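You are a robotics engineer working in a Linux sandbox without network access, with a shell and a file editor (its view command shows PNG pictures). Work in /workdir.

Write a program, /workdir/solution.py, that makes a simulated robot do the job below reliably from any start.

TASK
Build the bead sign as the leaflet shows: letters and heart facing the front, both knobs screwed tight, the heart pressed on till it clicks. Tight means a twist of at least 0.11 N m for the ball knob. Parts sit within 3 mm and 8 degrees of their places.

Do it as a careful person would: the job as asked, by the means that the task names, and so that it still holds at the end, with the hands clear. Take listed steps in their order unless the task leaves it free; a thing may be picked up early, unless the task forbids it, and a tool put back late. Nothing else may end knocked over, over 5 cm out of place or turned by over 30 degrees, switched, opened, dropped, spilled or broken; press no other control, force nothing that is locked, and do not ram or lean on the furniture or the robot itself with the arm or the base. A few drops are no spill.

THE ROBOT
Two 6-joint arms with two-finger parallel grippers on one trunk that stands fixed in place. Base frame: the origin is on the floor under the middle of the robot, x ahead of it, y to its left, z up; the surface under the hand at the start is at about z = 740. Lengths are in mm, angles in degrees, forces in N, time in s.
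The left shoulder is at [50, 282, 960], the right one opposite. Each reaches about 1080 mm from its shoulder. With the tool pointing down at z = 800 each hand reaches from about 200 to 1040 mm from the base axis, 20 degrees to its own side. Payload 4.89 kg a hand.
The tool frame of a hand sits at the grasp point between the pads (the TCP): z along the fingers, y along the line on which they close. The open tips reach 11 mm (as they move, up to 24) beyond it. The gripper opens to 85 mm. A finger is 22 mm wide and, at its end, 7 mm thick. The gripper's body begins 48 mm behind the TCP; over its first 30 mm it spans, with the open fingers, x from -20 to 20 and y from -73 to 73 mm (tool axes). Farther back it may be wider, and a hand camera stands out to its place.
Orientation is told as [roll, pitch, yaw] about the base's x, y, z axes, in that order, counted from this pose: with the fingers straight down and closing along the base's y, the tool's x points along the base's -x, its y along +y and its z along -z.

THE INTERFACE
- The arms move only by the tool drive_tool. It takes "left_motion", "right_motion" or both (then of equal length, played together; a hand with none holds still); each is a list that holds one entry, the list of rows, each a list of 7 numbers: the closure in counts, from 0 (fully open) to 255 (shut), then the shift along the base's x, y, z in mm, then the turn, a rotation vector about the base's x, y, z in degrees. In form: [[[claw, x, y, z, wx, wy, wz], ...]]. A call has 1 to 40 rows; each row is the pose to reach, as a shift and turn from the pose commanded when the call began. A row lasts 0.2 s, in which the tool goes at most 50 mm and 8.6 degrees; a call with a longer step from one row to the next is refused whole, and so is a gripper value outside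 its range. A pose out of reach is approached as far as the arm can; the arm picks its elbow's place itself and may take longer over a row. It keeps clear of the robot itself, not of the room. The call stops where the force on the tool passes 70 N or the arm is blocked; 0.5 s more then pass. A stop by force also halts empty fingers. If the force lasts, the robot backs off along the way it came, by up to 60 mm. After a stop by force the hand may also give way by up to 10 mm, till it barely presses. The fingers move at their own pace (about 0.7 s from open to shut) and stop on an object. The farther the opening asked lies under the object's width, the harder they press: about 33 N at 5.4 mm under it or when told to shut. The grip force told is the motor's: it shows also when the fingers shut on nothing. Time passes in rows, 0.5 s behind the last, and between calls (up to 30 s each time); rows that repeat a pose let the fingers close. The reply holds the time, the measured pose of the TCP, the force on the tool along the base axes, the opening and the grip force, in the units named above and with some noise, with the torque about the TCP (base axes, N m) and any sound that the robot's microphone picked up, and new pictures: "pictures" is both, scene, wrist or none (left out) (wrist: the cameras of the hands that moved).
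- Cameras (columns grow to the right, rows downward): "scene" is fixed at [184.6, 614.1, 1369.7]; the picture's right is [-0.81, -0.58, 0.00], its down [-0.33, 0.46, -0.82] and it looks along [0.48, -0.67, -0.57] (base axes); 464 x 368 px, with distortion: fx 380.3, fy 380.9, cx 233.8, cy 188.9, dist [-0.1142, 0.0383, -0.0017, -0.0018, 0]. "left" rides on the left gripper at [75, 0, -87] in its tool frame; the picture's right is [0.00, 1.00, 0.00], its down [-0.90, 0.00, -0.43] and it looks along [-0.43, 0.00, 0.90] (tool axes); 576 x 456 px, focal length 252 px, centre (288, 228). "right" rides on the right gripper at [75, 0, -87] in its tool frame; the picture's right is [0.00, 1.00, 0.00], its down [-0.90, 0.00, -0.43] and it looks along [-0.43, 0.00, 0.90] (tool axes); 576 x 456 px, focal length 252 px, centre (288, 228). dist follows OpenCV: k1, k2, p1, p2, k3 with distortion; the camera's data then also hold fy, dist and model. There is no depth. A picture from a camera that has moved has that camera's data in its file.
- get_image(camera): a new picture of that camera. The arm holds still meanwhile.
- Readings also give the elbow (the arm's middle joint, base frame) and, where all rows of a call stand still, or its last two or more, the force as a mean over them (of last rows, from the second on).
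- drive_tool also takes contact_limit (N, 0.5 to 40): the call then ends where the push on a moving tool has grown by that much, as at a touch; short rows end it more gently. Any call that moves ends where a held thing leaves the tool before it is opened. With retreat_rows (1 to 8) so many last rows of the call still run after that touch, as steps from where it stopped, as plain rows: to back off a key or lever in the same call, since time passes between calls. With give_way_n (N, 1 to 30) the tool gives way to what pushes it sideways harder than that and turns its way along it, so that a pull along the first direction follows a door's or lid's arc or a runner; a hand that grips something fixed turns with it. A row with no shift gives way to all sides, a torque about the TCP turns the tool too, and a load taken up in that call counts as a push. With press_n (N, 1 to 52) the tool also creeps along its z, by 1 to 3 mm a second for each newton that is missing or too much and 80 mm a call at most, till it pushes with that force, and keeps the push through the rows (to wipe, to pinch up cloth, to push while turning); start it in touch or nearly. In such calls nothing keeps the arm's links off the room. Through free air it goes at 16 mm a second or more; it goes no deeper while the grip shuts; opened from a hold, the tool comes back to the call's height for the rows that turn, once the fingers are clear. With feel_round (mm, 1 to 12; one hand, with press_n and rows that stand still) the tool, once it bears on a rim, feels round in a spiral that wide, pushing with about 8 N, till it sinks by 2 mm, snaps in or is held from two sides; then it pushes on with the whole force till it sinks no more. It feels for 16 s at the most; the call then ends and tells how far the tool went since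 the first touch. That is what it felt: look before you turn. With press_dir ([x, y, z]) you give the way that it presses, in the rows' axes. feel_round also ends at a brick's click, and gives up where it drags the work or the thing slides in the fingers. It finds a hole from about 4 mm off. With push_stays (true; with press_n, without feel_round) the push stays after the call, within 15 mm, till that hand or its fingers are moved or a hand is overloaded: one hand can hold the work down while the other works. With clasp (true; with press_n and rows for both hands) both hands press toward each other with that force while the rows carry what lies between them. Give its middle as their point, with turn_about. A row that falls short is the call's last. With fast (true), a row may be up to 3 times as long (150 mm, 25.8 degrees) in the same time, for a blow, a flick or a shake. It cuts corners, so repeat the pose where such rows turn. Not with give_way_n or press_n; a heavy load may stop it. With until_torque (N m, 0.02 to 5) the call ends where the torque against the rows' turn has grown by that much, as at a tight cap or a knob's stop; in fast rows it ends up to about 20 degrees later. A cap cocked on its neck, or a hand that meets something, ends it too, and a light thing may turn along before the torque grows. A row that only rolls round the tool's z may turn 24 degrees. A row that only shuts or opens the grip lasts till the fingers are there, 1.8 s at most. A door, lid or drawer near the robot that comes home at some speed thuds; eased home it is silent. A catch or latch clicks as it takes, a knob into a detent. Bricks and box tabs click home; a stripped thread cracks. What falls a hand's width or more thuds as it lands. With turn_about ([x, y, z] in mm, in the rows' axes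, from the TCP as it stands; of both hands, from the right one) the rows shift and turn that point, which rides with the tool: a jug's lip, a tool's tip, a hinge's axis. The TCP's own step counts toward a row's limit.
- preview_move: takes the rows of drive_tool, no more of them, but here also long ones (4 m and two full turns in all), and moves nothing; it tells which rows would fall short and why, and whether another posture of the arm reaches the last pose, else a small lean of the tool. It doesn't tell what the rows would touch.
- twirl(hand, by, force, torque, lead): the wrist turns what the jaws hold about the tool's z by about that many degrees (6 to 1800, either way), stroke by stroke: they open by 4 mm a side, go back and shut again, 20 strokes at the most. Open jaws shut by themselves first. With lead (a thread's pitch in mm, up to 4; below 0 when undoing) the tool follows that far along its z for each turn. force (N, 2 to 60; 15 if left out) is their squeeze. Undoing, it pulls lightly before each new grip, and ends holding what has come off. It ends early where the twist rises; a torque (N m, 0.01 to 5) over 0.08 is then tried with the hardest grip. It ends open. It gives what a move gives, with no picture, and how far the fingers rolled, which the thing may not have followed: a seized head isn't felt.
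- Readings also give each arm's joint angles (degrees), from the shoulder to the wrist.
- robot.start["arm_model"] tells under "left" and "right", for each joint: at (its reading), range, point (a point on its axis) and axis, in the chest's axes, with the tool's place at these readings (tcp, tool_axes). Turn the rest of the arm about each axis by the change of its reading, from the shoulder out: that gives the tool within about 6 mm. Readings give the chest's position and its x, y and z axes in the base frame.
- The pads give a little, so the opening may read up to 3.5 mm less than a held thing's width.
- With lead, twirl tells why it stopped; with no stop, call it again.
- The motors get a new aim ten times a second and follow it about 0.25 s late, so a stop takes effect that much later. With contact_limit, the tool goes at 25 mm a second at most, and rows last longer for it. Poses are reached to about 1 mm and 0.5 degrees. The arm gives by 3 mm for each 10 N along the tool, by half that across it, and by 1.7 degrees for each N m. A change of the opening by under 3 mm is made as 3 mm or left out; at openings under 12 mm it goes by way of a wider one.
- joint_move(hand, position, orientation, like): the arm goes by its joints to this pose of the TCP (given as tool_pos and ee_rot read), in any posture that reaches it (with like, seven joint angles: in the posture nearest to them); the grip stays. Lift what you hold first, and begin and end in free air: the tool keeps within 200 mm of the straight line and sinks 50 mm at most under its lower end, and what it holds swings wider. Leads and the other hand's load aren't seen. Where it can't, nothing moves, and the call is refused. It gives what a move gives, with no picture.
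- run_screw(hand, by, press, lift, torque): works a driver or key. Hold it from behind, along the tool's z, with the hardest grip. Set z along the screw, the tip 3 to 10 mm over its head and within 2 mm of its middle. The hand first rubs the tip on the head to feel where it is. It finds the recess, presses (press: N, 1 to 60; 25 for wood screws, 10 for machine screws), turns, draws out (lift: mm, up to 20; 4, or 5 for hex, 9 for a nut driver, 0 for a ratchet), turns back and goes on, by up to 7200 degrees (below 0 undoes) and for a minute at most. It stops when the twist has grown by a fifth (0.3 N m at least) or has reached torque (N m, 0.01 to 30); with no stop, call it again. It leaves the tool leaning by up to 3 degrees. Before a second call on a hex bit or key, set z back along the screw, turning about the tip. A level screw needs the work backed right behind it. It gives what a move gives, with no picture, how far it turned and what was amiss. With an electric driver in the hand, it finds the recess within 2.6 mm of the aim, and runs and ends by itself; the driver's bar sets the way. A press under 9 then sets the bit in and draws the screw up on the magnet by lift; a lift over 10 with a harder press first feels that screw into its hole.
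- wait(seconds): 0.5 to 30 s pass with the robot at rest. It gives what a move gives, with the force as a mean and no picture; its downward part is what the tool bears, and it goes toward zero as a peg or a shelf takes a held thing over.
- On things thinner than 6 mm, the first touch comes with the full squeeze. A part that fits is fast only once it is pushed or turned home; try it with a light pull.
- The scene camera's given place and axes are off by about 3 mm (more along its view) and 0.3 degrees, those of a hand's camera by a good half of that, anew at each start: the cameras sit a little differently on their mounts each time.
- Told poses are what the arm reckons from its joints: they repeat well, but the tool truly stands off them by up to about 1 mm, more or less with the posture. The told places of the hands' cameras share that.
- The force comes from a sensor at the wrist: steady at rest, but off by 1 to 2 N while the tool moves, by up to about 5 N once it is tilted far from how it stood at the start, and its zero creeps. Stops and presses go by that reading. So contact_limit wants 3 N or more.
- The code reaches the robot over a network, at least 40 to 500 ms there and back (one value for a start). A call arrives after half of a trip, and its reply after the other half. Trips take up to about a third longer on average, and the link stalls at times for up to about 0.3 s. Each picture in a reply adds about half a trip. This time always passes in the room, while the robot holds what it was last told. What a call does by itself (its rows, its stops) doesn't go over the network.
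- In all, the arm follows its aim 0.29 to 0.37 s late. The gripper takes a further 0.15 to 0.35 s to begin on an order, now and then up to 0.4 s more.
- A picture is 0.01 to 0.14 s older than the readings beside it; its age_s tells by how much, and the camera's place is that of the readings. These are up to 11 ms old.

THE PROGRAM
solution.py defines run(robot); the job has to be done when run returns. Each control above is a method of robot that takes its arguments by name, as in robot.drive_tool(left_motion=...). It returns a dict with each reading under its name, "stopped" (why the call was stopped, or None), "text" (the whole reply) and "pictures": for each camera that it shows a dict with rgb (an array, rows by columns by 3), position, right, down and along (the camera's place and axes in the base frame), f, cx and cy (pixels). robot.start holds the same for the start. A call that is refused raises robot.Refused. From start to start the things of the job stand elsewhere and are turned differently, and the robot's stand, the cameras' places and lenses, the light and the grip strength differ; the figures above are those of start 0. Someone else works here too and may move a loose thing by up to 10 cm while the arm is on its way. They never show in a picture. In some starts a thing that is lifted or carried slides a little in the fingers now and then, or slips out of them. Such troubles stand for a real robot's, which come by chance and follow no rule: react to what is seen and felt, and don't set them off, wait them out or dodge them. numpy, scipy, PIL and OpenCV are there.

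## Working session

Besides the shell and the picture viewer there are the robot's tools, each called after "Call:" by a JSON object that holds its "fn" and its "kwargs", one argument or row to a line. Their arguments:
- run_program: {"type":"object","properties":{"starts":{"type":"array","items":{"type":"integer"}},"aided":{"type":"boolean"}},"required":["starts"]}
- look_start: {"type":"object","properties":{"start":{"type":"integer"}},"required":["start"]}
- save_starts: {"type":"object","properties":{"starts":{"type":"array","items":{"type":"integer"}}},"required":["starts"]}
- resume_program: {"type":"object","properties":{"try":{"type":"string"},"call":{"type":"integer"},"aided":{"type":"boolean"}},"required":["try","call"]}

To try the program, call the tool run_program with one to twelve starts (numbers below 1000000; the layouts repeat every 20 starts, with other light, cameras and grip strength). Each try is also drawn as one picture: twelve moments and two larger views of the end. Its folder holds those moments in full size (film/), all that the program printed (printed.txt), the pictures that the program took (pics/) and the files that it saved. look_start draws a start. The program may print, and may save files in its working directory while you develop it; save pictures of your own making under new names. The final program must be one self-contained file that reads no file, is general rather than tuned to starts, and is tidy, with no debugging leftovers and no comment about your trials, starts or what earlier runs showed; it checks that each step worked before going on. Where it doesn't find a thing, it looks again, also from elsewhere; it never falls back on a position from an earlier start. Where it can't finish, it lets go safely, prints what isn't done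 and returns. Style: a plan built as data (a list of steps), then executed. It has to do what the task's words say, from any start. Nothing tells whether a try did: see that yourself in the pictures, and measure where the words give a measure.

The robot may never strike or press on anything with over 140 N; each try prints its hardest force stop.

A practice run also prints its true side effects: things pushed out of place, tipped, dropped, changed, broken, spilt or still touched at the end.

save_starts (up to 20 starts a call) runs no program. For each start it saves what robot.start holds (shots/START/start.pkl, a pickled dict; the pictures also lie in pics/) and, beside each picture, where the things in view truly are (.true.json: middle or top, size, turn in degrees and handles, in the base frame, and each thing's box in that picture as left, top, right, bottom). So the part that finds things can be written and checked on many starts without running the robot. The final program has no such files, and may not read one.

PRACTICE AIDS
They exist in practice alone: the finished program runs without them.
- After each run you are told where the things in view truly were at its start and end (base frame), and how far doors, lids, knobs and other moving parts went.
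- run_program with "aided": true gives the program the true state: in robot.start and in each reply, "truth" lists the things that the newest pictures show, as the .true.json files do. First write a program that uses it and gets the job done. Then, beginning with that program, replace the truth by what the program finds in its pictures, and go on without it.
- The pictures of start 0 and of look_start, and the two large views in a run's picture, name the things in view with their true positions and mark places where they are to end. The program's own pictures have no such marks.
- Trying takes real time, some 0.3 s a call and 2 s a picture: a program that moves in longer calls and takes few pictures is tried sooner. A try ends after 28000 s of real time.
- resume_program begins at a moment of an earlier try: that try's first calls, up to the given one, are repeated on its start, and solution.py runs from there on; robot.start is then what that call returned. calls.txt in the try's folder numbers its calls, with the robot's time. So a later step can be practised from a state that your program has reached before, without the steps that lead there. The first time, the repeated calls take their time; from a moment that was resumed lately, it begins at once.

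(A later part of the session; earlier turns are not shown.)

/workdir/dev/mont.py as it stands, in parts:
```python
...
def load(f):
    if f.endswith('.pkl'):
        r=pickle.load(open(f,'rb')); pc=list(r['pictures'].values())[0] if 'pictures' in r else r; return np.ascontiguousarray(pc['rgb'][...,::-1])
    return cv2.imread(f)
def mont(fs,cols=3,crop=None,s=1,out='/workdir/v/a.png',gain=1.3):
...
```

```bash
cd /workdir; cat src/a_vision.py
```

```text
"""Builds the bead-and-block sign.

Everything is found with the hand cameras: colour blobs are matched to solid models of the
parts, and the models' edges are then fitted to the picture. Units: mm, degrees, N.
"""
import math
from dataclasses import dataclass, field

import cv2
import numpy as np
from scipy.spatial.transform import Rotation

# ---------------------------------------------------------------- the kit

TABLE = 740.0
BASE_HEIGHT, BEAD_HEIGHT, BLOCK_SIZE, RAIL_HEIGHT, PEG_HEIGHT = 35.5, 22.0, 42.0, 13.0, 15.0
ROD_X = (-99.0, -33.0, 33.0, 99.0)          # left to right, seen from the front
ROD_TOP = (147.0, 136.0, 136.0, 147.0)      # above the table
UP = np.array([0.0, 0.0, 1.0])


# ---------------------------------------------------------------- geometry

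def turn(vector):
    return Rotation.from_rotvec(np.asarray(vector, float), degrees=True).as_matrix()


def turn_vector(matrix):
    return Rotation.from_matrix(matrix).as_rotvec(degrees=True)


def unit(vector):
    return vector / max(np.linalg.norm(vector), 1e-9)


def bearing(vector):
    return math.degrees(math.atan2(vector[1], vector[0]))


def wrap(angle, period=360.0):
    return (angle + period / 2) % period - period / 2


def angle_between(a, b):
    return math.degrees(math.acos(np.clip(unit(a) @ unit(b), -1, 1)))


@dataclass(eq=False)
class Pose:
    p: np.ndarray
    R: np.ndarray = field(default_factory=lambda: np.eye(3))

    def __post_init__(self):
        self.p = np.array(self.p, float)

    def __matmul__(self, other):
        return Pose(self.p + self.R @ other.p, self.R @ other.R)

    def __call__(self, points):
        return np.asarray(points, float) @ self.R.T + self.p

    def inverse(self):
        return Pose(-self.R.T @ self.p, self.R.T)

    def shifted(self, shift):
        return Pose(self.p + shift, self.R)

    @property
    def yaw(self):
        return bearing(self.R[:, 0])

    @property
    def tilt(self):
        return angle_between(self.R[:, 2], UP)


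# ---------------------------------------------------------------- solid models

def box(x, y, z0, z1):
    return np.array([[i * x, j * y, k] for i in (-1, 1) for j in (-1, 1) for k in (z0, z1)], float)


def ring(radius, z, x=0.0, count=32):
    a = np.linspace(0, 2 * np.pi, count, endpoint=False)
    return np.column_stack([x + radius * np.cos(a), radius * np.sin(a), np.full(count, float(z))])


def lathe(profile, x=0.0):
    return np.vstack([ring(radius, z, x) for radius, z in profile])


def ball(radius, z0, z1, rings):
    a = np.linspace(math.asin(z0 / radius), math.asin(z1 / radius), rings)
    return lathe(zip(radius * np.cos(a), radius * np.sin(a)))


def lobe(side):
    outline = np.vstack([ring(14.0, 0, 11.8 * side)[:, :2], [[0, -32.2]]])
    return np.array([[x, y, z] for y, z in outline for x in (-6.0, 6.0)])


@dataclass(eq=False)
class Shape:
    """Convex solids of the part's colour, with holes and pins. The origin is where it is gripped."""
    solids: list
    foot: float                                 # how far the underside lies below the origin
    width: float                                # between the fingers
    period: float = 0.0                         # turn about z after which it looks the same; 0: round
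    holes: list = field(default_factory=list)   # rim points and the way that the mouth faces
    pins: list = field(default_factory=list)

    def __post_init__(self):
        self.points = np.vstack(self.solids)

    def resting(self, xy, R):
        return Pose([xy[0], xy[1], TABLE - (self.points @ R[2]).min()], R)


def bore(radius, z0, z1, x=0.0):
    return [(ring(radius, z0, x, 16), -UP), (ring(radius, z1, x, 16), UP)]


BEAD = Shape([ball(13.5, -11, 11, 11)], 11.0, 27.0, holes=bore(3.9, -10.2, 10.2))
KNOB = Shape([ball(15, -13, 15, 11)], 13.0, 30.0, holes=[(ring(3.5, -13, 0, 16), -UP)])
BLOCK = Shape([box(21, 21, -21, 21)], 21.0, 42.0, 90.0, bore(3.5, -21, 21))
RAIL = Shape([box(125, 16, -RAIL_HEIGHT / 2, RAIL_HEIGHT / 2)], RAIL_HEIGHT / 2, 32.0, 180.0,
             [hole for x in ROD_X for hole in bore(3.7, -RAIL_HEIGHT / 2, RAIL_HEIGHT / 2, x)])
HEART = Shape([lobe(-1), lobe(1), lathe([(13.0, -42), (12.7, -33.5), (7.2, -24.3)])], 42.0, 51.6, 360.0,
              [(ring(3.6, -42, 0, 16), -UP)])
BASE = Shape([box(150, 45, 0, BASE_HEIGHT)], 0.0, 90.0, 180.0,
             pins=[lathe([(3, BASE_HEIGHT + 8), (3, ROD_TOP[1] - 8)], x) for x in ROD_X[1:3]])

KINDS = {   # name: shape, colour, how many
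    "base": (BASE, "brown", 1), "rail": (RAIL, "brown", 1), "heart": (HEART, "red", 1),
    "knob": (KNOB, "black", 2),
    "red bead": (BEAD, "red", 2), "beige bead": (BEAD, "beige", 2),
    "pink bead": (BEAD, "pink", 2), "white bead": (BEAD, "white", 2),
    "L block": (BLOCK, "red", 1), "O block": (BLOCK, "white", 1),
    "V block": (BLOCK, "pink", 1), "E block": (BLOCK, "grey", 1),
}

# Hues as log(R/G), log(B/G), counted from the hue of the teal table top.
HUES = {"table": (0.0, 0.0), "blue": (0.12, 0.22), "plain": (0.26, 0.0), "beige": (0.39, -0.26),
        "brown": (0.64, -0.33), "pink": (0.61, 0.11), "red": (1.25, 0.16)}
HUE_INDEX = {name: i for i, name in enumerate(HUES)}
HUE_INDEX.update(white=HUE_INDEX["plain"], grey=HUE_INDEX["plain"], black=HUE_INDEX["plain"])


# ---------------------------------------------------------------- pictures

CAMERA_AXES = turn([0, -25.5, 0]) @ turn([0, 0, 90])
CAMERA_MOUNT = Pose([75, 0, -87], CAMERA_AXES)


def tip_reach(opening):
    """How far the finger tips stand beyond the TCP."""
    return float(np.interp(opening, [0, 18, 28, 41, 51, 68, 85], [24.3, 24.1, 23.6, 22.5, 20.8, 16.7, 10.9]))


def gripper_solids(opening):
    """The gripper as convex solids in the tool frame."""
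    tip, half = tip_reach(opening), opening / 2

    def slab(x, side, corners):
        return np.array([[i * x, side * y, z] for i in (-1, 1) for y, z in corners])

    solids = [box(20, 20, -70, -52), lathe([(38, -66), (38, -100)])]
    for side in (-1, 1):
        knuckle = (half + 33, tip - 52)
        solids += [slab(11, side, [(half, tip), (half + 7, tip), (half + 7, tip - 38), (half, tip - 38)]),
                   slab(8, side, [(half + 7, tip - 8), (half + 12, tip - 10), (half + 14, tip - 38),
                                  (half + 7, tip - 38)]),
                   slab(19, side, [(half + 2, tip - 42), (half + 13, tip - 42), (20, -80), (8, -80)]),
                   slab(14, side, [(half + 10, tip - 43), (knuckle[0], tip - 45), knuckle,
                                   (half / 3 + 55, -85), (20, -85)])]
    return solids


@dataclass(eq=False)
class Camera:
    """What is learnt about a hand's camera while the job runs."""
    mount: Pose = field(default_factory=lambda: CAMERA_MOUNT)
    table_hue: np.ndarray = None


class View:
    """One picture of a hand's camera, with its pixels sorted by hue."""

    def __init__(self, picture, tcp, opening, camera):
        axes = np.column_stack([picture["right"], picture["down"], picture["along"]])
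        self.tool = Pose(tcp, turn(turn_vector(axes @ CAMERA_AXES.T)))
        self.camera = camera
        self.focal = picture["f"]
        self.centre = np.array([picture["cx"], picture["cy"]]) - 0.5
        self.rgb = np.asarray(picture["rgb"], np.float32)[..., :3]
        self.size = self.rgb.shape[:2]

        hidden = self.paint([self.tool(solid) for solid in gripper_solids(opening)])
        hidden[[0, -1]] = hidden[:, [0, -1]] = 1
        self.margin = cv2.distanceTransform(1 - hidden, cv2.DIST_L2, 3)

        logs = np.log(cv2.GaussianBlur(self.rgb, (0, 0), 0.9) + 4)
        self.light = logs[..., 1]
        hue = logs[..., [0, 2]] - logs[..., [1]]
        if camera.table_hue is None:
            teal = (hue[..., 0] < -0.11) & (np.abs(hue[..., 1]) < 0.14) & (self.light > 3.6)
            camera.table_hue = np.median(hue[teal], axis=0)
        hue -= camera.table_hue
        self.hues = np.argmin([np.hypot(hue[..., 0] - a, hue[..., 1] - b) for a, b in HUES.values()], axis=0)

    @property
    def eye(self):
        return self.tool @ self.camera.mount

    def project(self, points):
        local = self.eye.inverse()(points)
        return self.centre + self.focal * local[..., :2] / np.maximum(local[..., 2:], 5.0)

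    def at_height(self, pixel, z):
        eye = self.eye
        ray = eye.R @ np.append((np.asarray(pixel) - self.centre) / self.focal, 1.0)
        return eye.p + ray * (z - eye.p[2]) / min(ray[2], -1e-3)

    def paint(self, solids, window=None):
        """Mask of convex solids, in the whole picture or a window (left, top, width, height) of it."""
        left, top, width, height = window or (0, 0, self.size[1], self.size[0])
        mask = np.zeros((height, width), np.uint8)
        for solid in solids:
            pixels = np.clip(self.project(solid) - (left, top), -1e4, 1e4)
            cv2.fillConvexPoly(mask, cv2.convexHull(np.round(pixels * 8).astype(np.int32)), 1, shift=3)
        return mask

    def lookup(self, image, pixels):
        """Nearest pixel values; the border's outside the picture."""
        u = np.clip(np.round(pixels[..., 0]), 0, self.size[1] - 1).astype(int)
        v = np.clip(np.round(pixels[..., 1]), 0, self.size[0] - 1).astype(int)
        return image[v, u]

    def colours(self, pixels):
        return cv2.remap(self.rgb, pixels.astype(np.float32), None, cv2.INTER_CUBIC,
                         borderMode=cv2.BORDER_REPLICATE)

    def in_sight(self, points, margin=4):
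        return self.lookup(self.margin, self.project(points)) > margin

    def share(self, points, colour):
        """The share of the visible points that show this colour; nan where most are hidden."""
        seen = self.in_sight(points)
        if seen.mean() < 0.3:
            return math.nan
        return float(np.mean(self.lookup(self.hues, self.project(points))[seen] == HUE_INDEX[colour]))


# ---------------------------------------------------------------- fitting models to edges

def contour(view, points, spacing=3.0):
    """Points along the outline of a convex solid, with their outward normals in the picture."""
    pixels = view.project(points)
    hull = cv2.convexHull(pixels.astype(np.float32), returnPoints=False)[:, 0]
    hull = np.append(hull, hull[0])
    sides = np.diff(pixels[hull], axis=0)
    lengths = np.linalg.norm(sides, axis=1) + 1e-9
    ends = np.cumsum(lengths)
    along = np.linspace(0, ends[-1], int(np.clip(ends[-1] / spacing, 12, 400)), endpoint=False)
    side = np.searchsorted(ends, along, side="right")
    part = (1 - (ends[side] - along) / lengths[side])[:, None]
    normals = sides[side][:, ::-1] * (1, -1) / lengths[side, None]
    return points[hull[side]] * (1 - part) + points[hull[side + 1]] * part, normals


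def model_edges(view, shape, pose, screens):
    """Visible edge points of a shape, their normals, and which of them are its outer outline."""
    solids = [pose(solid) for solid in shape.solids]
    edges = []
    for i, solid in enumerate(solids):
        points, normals = contour(view, solid)
        if len(solids) > 1:
            others = view.paint(solids[:i] + solids[i + 1:])
            free = view.lookup(others, view.project(points) + 1.5 * normals) == 0
            points, normals = points[free], normals[free]
        edges.append((points, normals, np.ones(len(points), bool)))
    inner = [pose(rim) for rim, mouth in shape.holes
             if (pose.R @ mouth) @ unit(view.eye.p - pose(rim[0])) > 0.45]
    for outline in inner + [pose(pin) for pin in shape.pins]:
        points, normals = contour(view, outline)
        edges.append((points, normals, np.zeros(len(points), bool)))
    points, normals, outer = (np.concatenate(column) for column in zip(*edges))
    seen = view.in_sight(points)
    if screens is not None:
        seen &= view.lookup(screens, view.project(points)) == 0
    return points[seen], normals[seen], outer[seen]


def find_edges(view, pixels, normals, outer, colour, span):
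    """Offsets along the normals to the likeliest colour edges, and whether there is one."""
    steps = np.arange(-span - 2, span + 2.1, 0.5)
    lines = pixels[:, None] + steps[None, :, None] * normals[:, None]
    sideways = normals[:, None, ::-1] * (1, -1)
    profile = sum(view.colours(lines + k * sideways) for k in (-1, 0, 1)) / 3
    slope = np.linalg.norm(profile[:, 4:] - profile[:, :-4], axis=2)
    steps, lines = steps[2:-2], lines[:, 2:-2]

    def own(offset):
        return view.lookup(view.hues, lines + offset * normals[:, None]) == HUE_INDEX[colour]

    plausible = np.where(outer[:, None], (0.25 + own(-2.5)) * (1.25 - own(2.5)), 1.0)
    score = slope * plausible * np.exp(-0.5 * (steps / span) ** 2)
    rows, last = np.arange(len(pixels)), len(steps) - 2
    peak = score[:, 1:-1].argmax(axis=1) + 1
    for _ in range(3):
        peak = np.clip(peak - 1 + np.argmax([slope[rows, peak + k] for k in (-1, 0, 1)], axis=0), 1, last)
    before, top, after = (slope[rows, peak + k] for k in (-1, 0, 1))
    fraction = np.clip(0.5 * (before - after) / np.minimum(before - 2 * top + after, -1e-6), -1, 1)
    return steps[peak] + 0.5 * fraction, top > 7


def fit(views, kind, pose, slack, spans=(6, 4, 2.5, 2, 2), screens=(), axes=None, calibrate=False):
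    """Fits a part's pose to its edges in the views; returns it with the share of edges that agree.

    slack: how far the pose may be off, as shifts and turns along the axes (else the base frame's).
    screens: solids that may hide the part. With calibrate, the camera's mount is fitted too.
    """
    shape, colour, _ = KINDS[kind]
    spread = np.array([*slack, 0.2] + ([3, 3, 3, 0.4, 0.4, 0.4] if calibrate else []), float)
    state = np.zeros(len(spread))   # pose, outward bias of the edges in pixels, mount
    camera, start, agreeing = views[0].camera, pose, 0.0
    mount, axes = camera.mount, np.eye(3) if axes is None else axes
    masks = [cv2.dilate(view.paint(screens), np.ones((7, 7))) if len(screens) else None for view in views]
    for span in spans:
        jacobians, offsets, total = [], [], 0
        for view, mask in zip(views, masks):
            points, normals, outer = model_edges(view, shape, pose, mask)
            if len(points) < 8:
                continue
            eye = view.eye
            offset, found = find_edges(view, view.project(points), normals, outer, colour, span)
            local = eye.inverse()(points)
            pull = np.column_stack([normals, -(normals * local[:, :2]).sum(axis=1) / local[:, 2]])
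            pull *= view.focal / local[:, 2:]
            own = pull @ eye.R.T @ axes
            columns = [own, np.radians(np.cross((points - pose.p) @ axes, own)), outer[:, None]]
            if calibrate:
                columns += [-pull, -np.radians(np.cross(local, pull))]
            jacobians.append(np.hstack(columns)[found])
            offsets.append((offset - state[6] * outer)[found])
            total += len(points)
        if sum(map(len, offsets)) < 8:
            return start, 0.0
        jacobian, offset = np.vstack(jacobians), np.concatenate(offsets)
        step = np.zeros(len(state))
        for scale in (span / 2, span / 3, span / 5, span / 6):
            weight = 4.0 / (1 + ((offset - jacobian @ step) / scale) ** 2)
            step = np.linalg.solve(jacobian.T @ (jacobian * weight[:, None]) + np.diag(spread ** -2.0),
                                   jacobian.T @ (weight * offset) - state / spread ** 2)
        state += step
        pose = Pose(start.p + axes @ state[:3], turn(axes @ state[3:6]) @ start.R)
        if calibrate:
            camera.mount = mount @ Pose(state[7:10], turn(state[10:13]))
        agreeing = float(np.sum(np.abs(offset - jacobian @ step) < 0.8)) / total
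    return pose, agreeing


ON_TABLE = (10, 10, 0.4, 0.03, 0.03, 10)


# ---------------------------------------------------------------- finding things on the table

@dataclass(eq=False)
class Thing:
    kind: str
    pose: Pose
    score: float = 0.0
    read: bool = False      # whether its front is known

    @property
    def shape(self):
        return KINDS[self.kind][0]

    def solids(self):
        return [self.pose(solid) for solid in self.shape.solids]


HEART_LYING = turn([0, 98.5, 0])


def ways_to_lie(shape):
    if shape is HEART:
        return [turn([0, 0, yaw]) @ HEART_LYING for yaw in range(0, 360, 12)]
    if shape.period:
        return [turn([0, 0, yaw]) for yaw in np.linspace(0, shape.period, int(shape.period / 6), endpoint=False)]
    return [np.eye(3)]


def match_blob(view, blob, window, kind):
    """The resting pose in which a kind of part best covers a blob, and how well it does."""
    shape = KINDS[kind][0]
    middle = np.argwhere(blob).mean(axis=0)[::-1] + window[:2]
    best = Thing(kind, None)
    for R in ways_to_lie(shape):
        z = shape.resting((0, 0), R).p[2]
        pose = shape.resting(view.at_height(middle, z), R)
        for _ in range(2):
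            mask = view.paint([pose(solid) for solid in shape.solids], window)
            if not mask.any():
                return best
            overlap = (mask & blob).sum() / (mask | blob).sum()
            if overlap > best.score:
                best = Thing(kind, pose, overlap)
            drawn = np.argwhere(mask).mean(axis=0)[::-1] + window[:2]
            pose = pose.shifted(view.at_height(middle, z) - view.at_height(drawn, z))
        if not 0.35 < mask.sum() / blob.sum() < 2.8:
            break
    return best


def blobs(view, hue):
    """Whole blobs of a hue that lie on the table: mask, window, and lightness against the table."""
    mask = ((view.hues == HUE_INDEX[hue]) & (view.margin > 3)).astype(np.uint8)
    mask = cv2.morphologyEx(mask, cv2.MORPH_OPEN, np.ones((3, 3)))
    for outline in cv2.findContours(mask, cv2.RETR_EXTERNAL, cv2.CHAIN_APPROX_NONE)[0]:
        if cv2.contourArea(outline) < 40 or view.lookup(view.margin, outline[:, 0]).min() < 4.5:
            continue
        x, y, w, h = cv2.boundingRect(outline)
        pad = 8 + max(w, h) // 4
        left, top = max(x - pad, 0), max(y - pad, 0)
        area = np.s_[top:y + h + pad, left:x + w + pad]
        blob = np.zeros(mask[area].shape, np.uint8)
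        cv2.drawContours(blob, [outline - (left, top)], -1, 1, -1)
        around = cv2.dilate(blob, np.ones((15, 15))) > cv2.dilate(blob, np.ones((5, 5)))
        table = around & (view.hues[area] == HUE_INDEX["table"])
        if table.sum() > 0.35 * around.sum():
            inside = view.light[area][cv2.erode(blob, np.ones((3, 3))) > 0]
            lightness = np.percentile(inside, 65) - np.percentile(view.light[area][table], 75)
            if lightness < -0.3:    # blur lets the brighter table eat into a dark part's hue
                rgb = view.rgb[area]
                own, other = np.median(rgb[blob > 0], axis=0), np.median(rgb[table], axis=0)
                nearer = np.linalg.norm(rgb - own, axis=2) < np.linalg.norm(rgb - other, axis=2)
                blob = blob | (cv2.dilate(blob, np.ones((3, 3))) & nearer)
            yield blob, (left, top, blob.shape[1], blob.shape[0]), lightness


def detect(view):
    """The parts that lie wholly visible on the table."""
    found = []
    for hue in ("brown", "red", "pink", "beige", "plain"):
        for blob, window, lightness in blobs(view, hue):
            colour = hue
            if hue == "plain":
                colour = "white" if lightness > 0.2 else "grey" if lightness > -0.55 else "black"
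            convex = np.zeros_like(blob)
            cv2.fillConvexPoly(convex, cv2.convexHull(cv2.findNonZero(blob)), 1)
            matches = [match_blob(view, blob if shape is HEART else convex, window, kind)
                       for kind, (shape, own, _) in KINDS.items() if own == colour]
            matches = [thing for thing in matches if thing.score > 0.65]
            for thing in matches:
                thing.pose, agreeing = fit([view], thing.kind, thing.pose, ON_TABLE, (5, 3, 2, 2))
                thing.score = (thing.score + agreeing) / 2
            best = max(matches, key=lambda thing: thing.score, default=None)
            if best and best.score > 0.62:
                found.append(best)
    return found


# ---------------------------------------------------------------- telling the front

STROKES = {
    "L": [[(-6, 11), (-6, -11), (8, -11)]],
    "O": [[(10.5 * math.cos(a), 11.5 * math.sin(a)) for a in np.linspace(0, 2 * np.pi, 24)]],
    "V": [[(-9, 11), (0, -11), (9, 11)]],
    "E": [[(8, 11), (-7, 11), (-7, -11), (8, -11)], [(-7, 0), (7, 0)]],
}


def likeness(view, pose, face, pattern):
    """How well a pattern shows on a face that looks along the pose's -y; None if it can't be seen."""
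    middle = pose(face.reshape(-1, 3).mean(axis=0))
    if -pose.R[:, 1] @ unit(view.eye.p - middle) < 0.25 or view.in_sight(pose(face)).mean() < 0.97:
        return None
    colours = view.colours(view.project(pose(face))).reshape(-1, 3)
    colours = colours - colours.mean(axis=0)
    pattern = cv2.GaussianBlur(pattern.astype(np.float32), (0, 0), 1.5).ravel()
    pattern = unit(pattern - pattern.mean())
    return float(np.linalg.norm(pattern @ colours) / math.sqrt((colours ** 2).sum() + 50 * len(colours)))


def face_grid(half_width, y, z0, z1):
    x, z = np.meshgrid(np.arange(-half_width, half_width + 1), np.arange(z0, z1 + 1))
    return np.dstack([x, np.full(x.shape, y), z]).astype(float)


def read_front(view, thing):
    """Turns a block's or the base's pose so that its letter or its hearts face -y, if they show."""
    if thing.shape is BASE:
        face = face_grid(125, -45, 8, 28)
        pattern = (np.abs(face[..., 0]) < 110) & (np.hypot(wrap(face[..., 0], 33), face[..., 2] - 18) < 8)
        turns = [turn([0, 0, yaw]) for yaw in (0, 180)]
    else:
        face = face_grid(17, -21, -17, 17)
        pattern = np.zeros(face.shape[:2], np.uint8)
        for stroke in STROKES[thing.kind[0]]:
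            cv2.polylines(pattern, [np.round(np.array(stroke) + 17).astype(np.int32)], False, 1, 4)
        turns = [turn([0, 0, yaw]) for yaw in (0, 90, 180, 270)]
    poses = [Pose(thing.pose.p, thing.pose.R @ R) for R in turns]
    scores = [likeness(view, pose, face, pattern) or 0.0 for pose in poses]
    if max(scores) > 0.6:
        thing.pose, thing.read = poses[int(np.argmax(scores))], True
    return scores
```

View /workdir/start0/pics/000_scene.png

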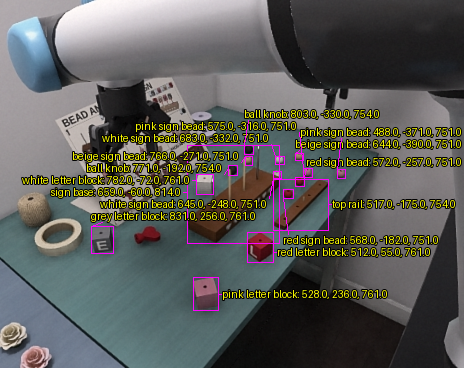

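```bash
cd /workdir; cat dev/tdet.py dev/mont.py; ls dev start0 start0/pics shots/0 runs/005_start2; python3 -c "
import pickle,pprint
s=pickle.load(open('shots/0/start.pkl','rb'))
print(s.keys())
pprint.pprint(s['arm_model'])
print(s['text'])
"; cat shots/0/pics/*scene.true.json | head -c 3000
```

```text
import sys,pickle,glob,json,time; sys.path[:0]=['/workdir/src','/workdir/dev']
from a_vision import *
from mont import mont
np.set_printoptions(precision=2,suppress=True,linewidth=170)
NM={'sign base':'base','top rail':'rail','ball knob':'knob','red letter block':'L block','white letter block':'O block','pink letter block':'V block','grey letter block':'E block','heart topper':'heart'}
def nm(n): return NM.get(n,n.replace(' sign',''))
def draw(v,things,s=1.5):
    im=cv2.resize(v.rgb[...,::-1].astype('u1'),None,fx=s,fy=s,interpolation=cv2.INTER_CUBIC)
    for t in things:
        P,n,o=model_edges(v,t.shape,t.pose,None)
        for u in v.project(P): cv2.circle(im,tuple(np.round((u+.5)*s-.5).astype(int)),0,(0,255,255),-1)
        cv2.putText(im,f'{t.kind} {t.score:.2f}',tuple((v.project(t.pose.p)*s+[12,-12]).astype(int)),0,.4,(0,255,255))
    e=cv2.resize(((v.margin>0)&(v.margin<1.5)).astype('u1'),None,fx=s,fy=s)>0; im[e]=(0,255,0)
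    return im
def view(f,cam=None):
    r=pickle.load(open(f,'rb')); side=list(r['pictures'])[0]; pc=r['pictures'][side]
    if side+'_tool_pos' in r: return View(pc,r[side+'_tool_pos'],r[side+'_gripper_width'],cam or Camera())
    R=np.column_stack([pc['right'],pc['down'],pc['along']])@CAMERA_AXES.T
    return View(pc,pc['position']-R@[75,0,-86.6],85,cam or Camera())
if __name__=='__main__':
    L={}; ims=[]
    for run in sorted(glob.glob('/workdir/runs/005_*')):
        tr=pickle.load(open(run+'/truth.pkl','rb')); hit=np.zeros(len(tr),int); t0=time.time()
        for side in('left','right'):
            cam=Camera()
            for n in 's0 s1 c0 c1 c2 c3'.split():
                v=view(f'{run}/{side}_{n}.pkl',cam); D=detect(v)
                if run.endswith('start7') and n in('s0','s1'): ims.append(draw(v,D))
                for t in D:
                    m=[i for i,x in enumerate(tr) if nm(x['name'])==t.kind and np.linalg.norm(x['centre'][:2]-t.pose.p[:2])<15]
                    if m and t.shape in(BLOCK,BASE):
                        y0=t.pose.yaw; sc=read_front(v,t); per=t.shape.period; k=int(round((tr[m[0]]['yaw']-y0)/per))%len(sc)
                        if sc[k]: L.setdefault('front '+t.kind,[]).append((sc[k],wrap(y0-tr[m[0]]['yaw'],per)))
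                        L.setdefault('blank '+t.kind,[]).append((max(x for i,x in enumerate(sc) if i!=k),0))
                    if m: hit[m[0]]+=1; L.setdefault(t.kind,[]).append((t.score,np.linalg.norm(tr[m[0]]['centre'][:2]-t.pose.p[:2]) if m else 0))
                    elif t.kind!='heart': print('false',run[-3:],side,n,t.kind,t.pose.p,round(t.score,2))
                    else: L.setdefault(t.kind,[]).append((t.score,np.linalg.norm(tr[m[0]]['centre'][:2]-t.pose.p[:2]) if m else 0))
        print(run[-3:],hit,round(time.time()-t0,1))
    for k,v in L.items(): print(k,len(v),*np.percentile(v,[0,10,50,90,100],axis=0).T)
    mont(ims,2,gain=1.1)
import sys,pickle,cv2,numpy as np
def load(f):
    if f.endswith('.pkl'):
        r=pickle.load(open(f,'rb')); pc=list(r['pictures'].values())[0] if 'pictures' in r else r; return np.ascontiguousarray(pc['rgb'][...,::-1])
    return cv2.imread(f)
def mont(fs,cols=3,crop=None,s=1,out='/workdir/v/a.png',gain=1.3):
    ims=[]
    for f in fs:
        im=load(f) if isinstance(f,str) else f
        if crop: im=im[crop[1]:crop[3],crop[0]:crop[2]]
        im=np.clip(cv2.resize(im,None,fx=s,fy=s,interpolation=cv2.INTER_CUBIC)*float(gain),0,255).astype('uint8')
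        if isinstance(f,str): cv2.putText(im,f.split('/')[-1][:-4],(3,14),0,0.5,(0,255,255),1)
        ims.append(im)
    h=max(i.shape[0] for i in ims); w=max(i.shape[1] for i in ims)
    ims=[cv2.copyMakeBorder(i,0,h-i.shape[0],0,w-i.shape[1],0) for i in ims]
    while len(ims)%cols: ims.append(np.zeros_like(ims[0]))
    cv2.imwrite(out,np.vstack([np.hstack(ims[i:i+cols]) for i in range(0,len(ims),cols)]))
dev:
col.py
fit0.py
fit1.py
heartfit.py
lib0.py
mont.py
sheet.py
tdet.py

runs/005_start2:
calls.txt
film
film.png
left_c0.pkl
left_c1.pkl
left_c2.pkl
left_c3.pkl
left_c4.pkl
left_s0.pkl
left_s1.pkl
pics
printed.txt
right_c0.pkl
right_c1.pkl
right_c2.pkl
right_c3.pkl
right_c4.pkl
right_s0.pkl
right_s1.pkl
solution.py
truth.pkl

shots/0:
pics
start.pkl

start0:
pics

start0/pics:
000_left.json
000_left.png
000_right.json
000_right.png
000_scene.json
000_scene.png
dict_keys(['stopped', 'text', 'clock', 'left_tool_pos', 'left_ee_rot', 'left_contact_force', 'left_ft_torque', 'left_gripper_width', 'left_grasp_force', 'left_joint angles', 'left_elbow', 'right_tool_pos', 'right_ee_rot', 'right_contact_force', 'right_ft_torque', 'right_gripper_width', 'right_grasp_force', 'right_joint angles', 'right_elbow', 'chest position', 'chest axes', 'pictures', 'arm_model'])
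{'left': {'at': [4.1, 20.3, 0.0, 83.25, 103.57, 90.0, 4.1],
          'axis': [[0.0, 0.0, -1.0],
                   [0.0714, 0.9974, 0.0],
                   [0.0, 0.0, 0.0],
                   [0.0714, 0.9974, 0.0],
                   [-0.0714, -0.9974, 0.0],
                   [0.9974, -0.0714, 0.0004],
                   [-0.0004, 0.0, 1.0]],
          'point': [[60.0, 420.0, 0.0],
                    [50.1, 282.4, 0.0],
                    [50.1, 282.4, 0.0],
                    [206.6, 402.5, 398.6],
                    [586.7, 375.3, 306.8],
                    [577.6, 248.6, 306.8],
                    [677.4, 241.4, 206.8]],
          'range': [[-170.0, 170.0],
                    [-95.0, 112.0],
                    [0.0, 0.0],
                    [2.0, 164.0],
                    [-66.0, 273.0],
                    [-170.0, 170.0],
                    [-175.0, 175.0]],
          'slides': [False, False, False, False, False, False, False],
          'tcp': [677.4, 241.4, 64.8],
          'tool_axes': [[-1.0, -0.0001, -0.0004],
                        [-0.0001, 1.0, 0.0],
                        [0.0004, 0.0, -1.0]]},
 'right': {'at': [-3.21, -2.55, 0.0, 113.29, 110.86, 89.99, -3.2],
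           'axis': [[0.0, 0.0, 1.0],
                    [0.0559, 0.9984, 0.0],
                    [0.0, 0.0, 0.0],
                    [0.0559, 0.9984, 0.0],
                    [-0.0559, -0.9984, 0.0],
                    [-0.9984, 0.0559, -0.002],
                    [0.002, 0.0, -1.0]],
           'point': [[60.0, -420.0, 0.0],
                     [67.7, -282.2, 0.0],
                     [67.7, -282.2, 0.0],
                     [41.5, -412.0, 424.6],
                     [407.5, -432.5, 285.8],
                     [414.6, -305.7, 285.8],
                     [514.7, -311.2, 186.0]],
           'range': [[-170.0, 170.0],
                     [-95.0, 112.0],
                     [0.0, 0.0],
                     [2.0, 164.0],
                     [-66.0, 273.0],
                     [-170.0, 170.0],
                     [-175.0, 175.0]],
           'slides': [False, False, False, False, False, False, False],
           'tcp': [514.9, -311.3, 43.9],
           'tool_axes': [[-1.0, 0.0001, -0.002],
                         [0.0001, 1.0, 0.0],
                         [0.002, 0.0, -1.0]]}}
clock: 0.0
left_tool_pos: [677.3, 241.4, 1024.8]
left_ee_rot: [0.0, 0.0, 0.0]
left_contact_force: [0.0, 0.0, 0.0]
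left_ft_torque: [0.0, 0.0, 0.0]
left_gripper_width: 85.0
left_grasp_force: 0.1
left_joint angles: [4.1, 20.3, 0.0, 83.2, 103.6, 90.0, 4.1]
left_elbow: [207.0, 402.0, 1359.0]
right_tool_pos: [515.0, -311.3, 1003.9]
right_ee_rot: [0.0, -0.1, 0.0]
right_contact_force: [0.0, 0.0, 0.0]
right_ft_torque: [0.0, 0.0, 0.0]
right_gripper_width: 85.0
right_grasp_force: 0.0
right_joint angles: [-3.2, -2.6, 0.0, 113.3, 110.9, 90.0, -3.2]
right_elbow: [41.0, -412.0, 1385.0]
chest position: [-0.1, -0.1, 960.1]
chest axes: [[1.0, 0.0, 0.0], [0.0, 1.0, 0.0], [0.0, 0.0, 1.0]]
{"time_s": 0.0, "things": [{"name": "sign base", "centre": [659.0, -60.0, 814.0], "size": [300.0, 90.0, 147.0], "yaw": -90.0, "tilt": 0, "foot_top_z": [740.0, 887.0], "box": [187, 145, 279, 243]}, {"name": "red sign bead", "centre": [572.0, -257.0, 751.0], "size": [27.0, 27.0, 22.0], "yaw": -72.0, "tilt": 0, "foot_top_z": [740.0, 762.0], "box": [295, 177, 304, 186]}, {"name": "beige sign bead", "centre": [644.0, -390.0, 751.0], "size": [27.0, 27.0, 22.0], "yaw": -125.0, "tilt": 0, "foot_top_z": [740.0, 762.0], "box": [295, 153, 303, 160]}, {"name": "beige sign bead", "centre": [766.0, -271.0, 751.0], "size": [27.0, 27.0, 22.0], "yaw": -108.0, "tilt": 0, "foot_top_z": [740.0, 762.0], "box": [245, 156, 252, 165]}, {"name": "red sign bead", "centre": [568.0, -182.0, 751.0], "size": [27.0, 27.0, 22.0], "yaw": -107.0, "tilt": 0, "foot_top_z": [740.0, 762.0], "box": [283, 189, 293, 198]}, {"name": "pink sign bead", "centre": [488.0, -371.0, 751.0], "size": [27.0, 27.0, 22.0], "yaw": -81.0, "tilt": 0, "foot_top_z": [740.0, 762.0], "box": [337, 169, 345, 178]}, {"name": "white sign bead", "centre": [645.0, -248.0, 751.0], "size": [27.0, 27.0, 22.0], "yaw": -95.0, "tilt": 0, "foot_top_z": [740.0, 762.0], "box": [273, 171, 281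, 178]}, {"name": "white sign bead", "centre": [683.0, -332.0, 751.0], "size": [27.0, 27.0, 22.0], "yaw": -73.0, "tilt": 0, "foot_top_z": [740.0, 762.0], "box": [275, 156, 284, 164]}, {"name": "pink sign bead", "centre": [575.0, -316.0, 751.0], "size": [27.0, 27.0, 22.0], "yaw": -127.0, "tilt": 0, "foot_top_z": [740.0, 762.0], "box": [303, 168, 312, 177]}, {"name": "red letter block", "centre": [512.0, 55.0, 761.0], "size": [42.0, 42.0, 42.0], "yaw": 169.0, "tilt": 0, "foot_top_z": [740.0, 782.0], "box": [247, 232, 273, 262]}, {"name": "white letter block", "centre": [782.0, -72.0, 761.0], "size": [42.0, 42.0, 42.0], "yaw": 121.0, "tilt": 0, "foot_top_z": [740.0, 782.0], "box": [196, 174, 213, 194]}, {"name": "pink letter block", "centre": [528.0, 236.0, 761.0], "size": [42.0, 42.0, 42.0], "yaw": 140.0, "tilt": 0, "foot_top_z": [740.0, 782.0], "box": [193, 277, 218, 310]}, {"name": "grey letter block", "centre": [831.0, 256.0, 761.0], "size": [42.0, 42.0, 42.0], "yaw": -133.0, "tilt": 0, "foot_top_z": [740.0, 782.0], "box": [91, 226, 113, 253]}, {"name": "top rail", "centre": [517.0, -175.0, 754.0], "size": [250.0, 32.0, 28.0], "yaw": 88.0, "tilt": 0, "foot_top_z": [740.0, 768.0], "box": [273, 179, 328, 230]}, {"name": "ball knob", "centre": [771.0, -192.0, 754.0], "size": [30.0, 30.0, 28.0], "yaw": -107.0, "tilt": 0, "foot_top_z": [740.0, 768.0], "box": [228, 165, 237, 175]}, {"name": "ball knob", "centre": [803.0, -330.0, 754.0], "size": [30.0, 30.0, 28.0], "yaw": -159.0, "tilt": 0, "foot_top_z": [740.0, 768.0], "box": [244, 145, 253, 154]}]}
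```

```bash
cd /workdir; ls runs/004_start0 runs/003*; python3 -c "
import sys; sys.path.insert(0,'dev')
from mont import mont
mont([f'runs/005_start{s}/{h}_{n}.pkl' for s in (2,8,19) for h,n in (('left','s1'),('right','s0'),('right','s1'))],3,s=0.9,gain=1.15)
mont([f'runs/004_start0/{n}.pkl' for n in 'heart0 heart1 heart2 rod0 rail0 knob1'.split()],3,s=0.9,gain=1.15,out='/workdir/v/b.png')
"
```

```text
runs/003_start0:
calls.txt
film
film.png
pics
printed.txt
solution.py

runs/004_start0:
base0.pkl
bead0.pkl
bead1.pkl
calls.txt
film
film.png
heart0.pkl
heart1.pkl
heart2.pkl
knob0.pkl
knob1.pkl
pics
pink0.pkl
printed.txt
rail0.pkl
rail1.pkl
red0.pkl
rod0.pkl
rod1.pkl
solution.py
```

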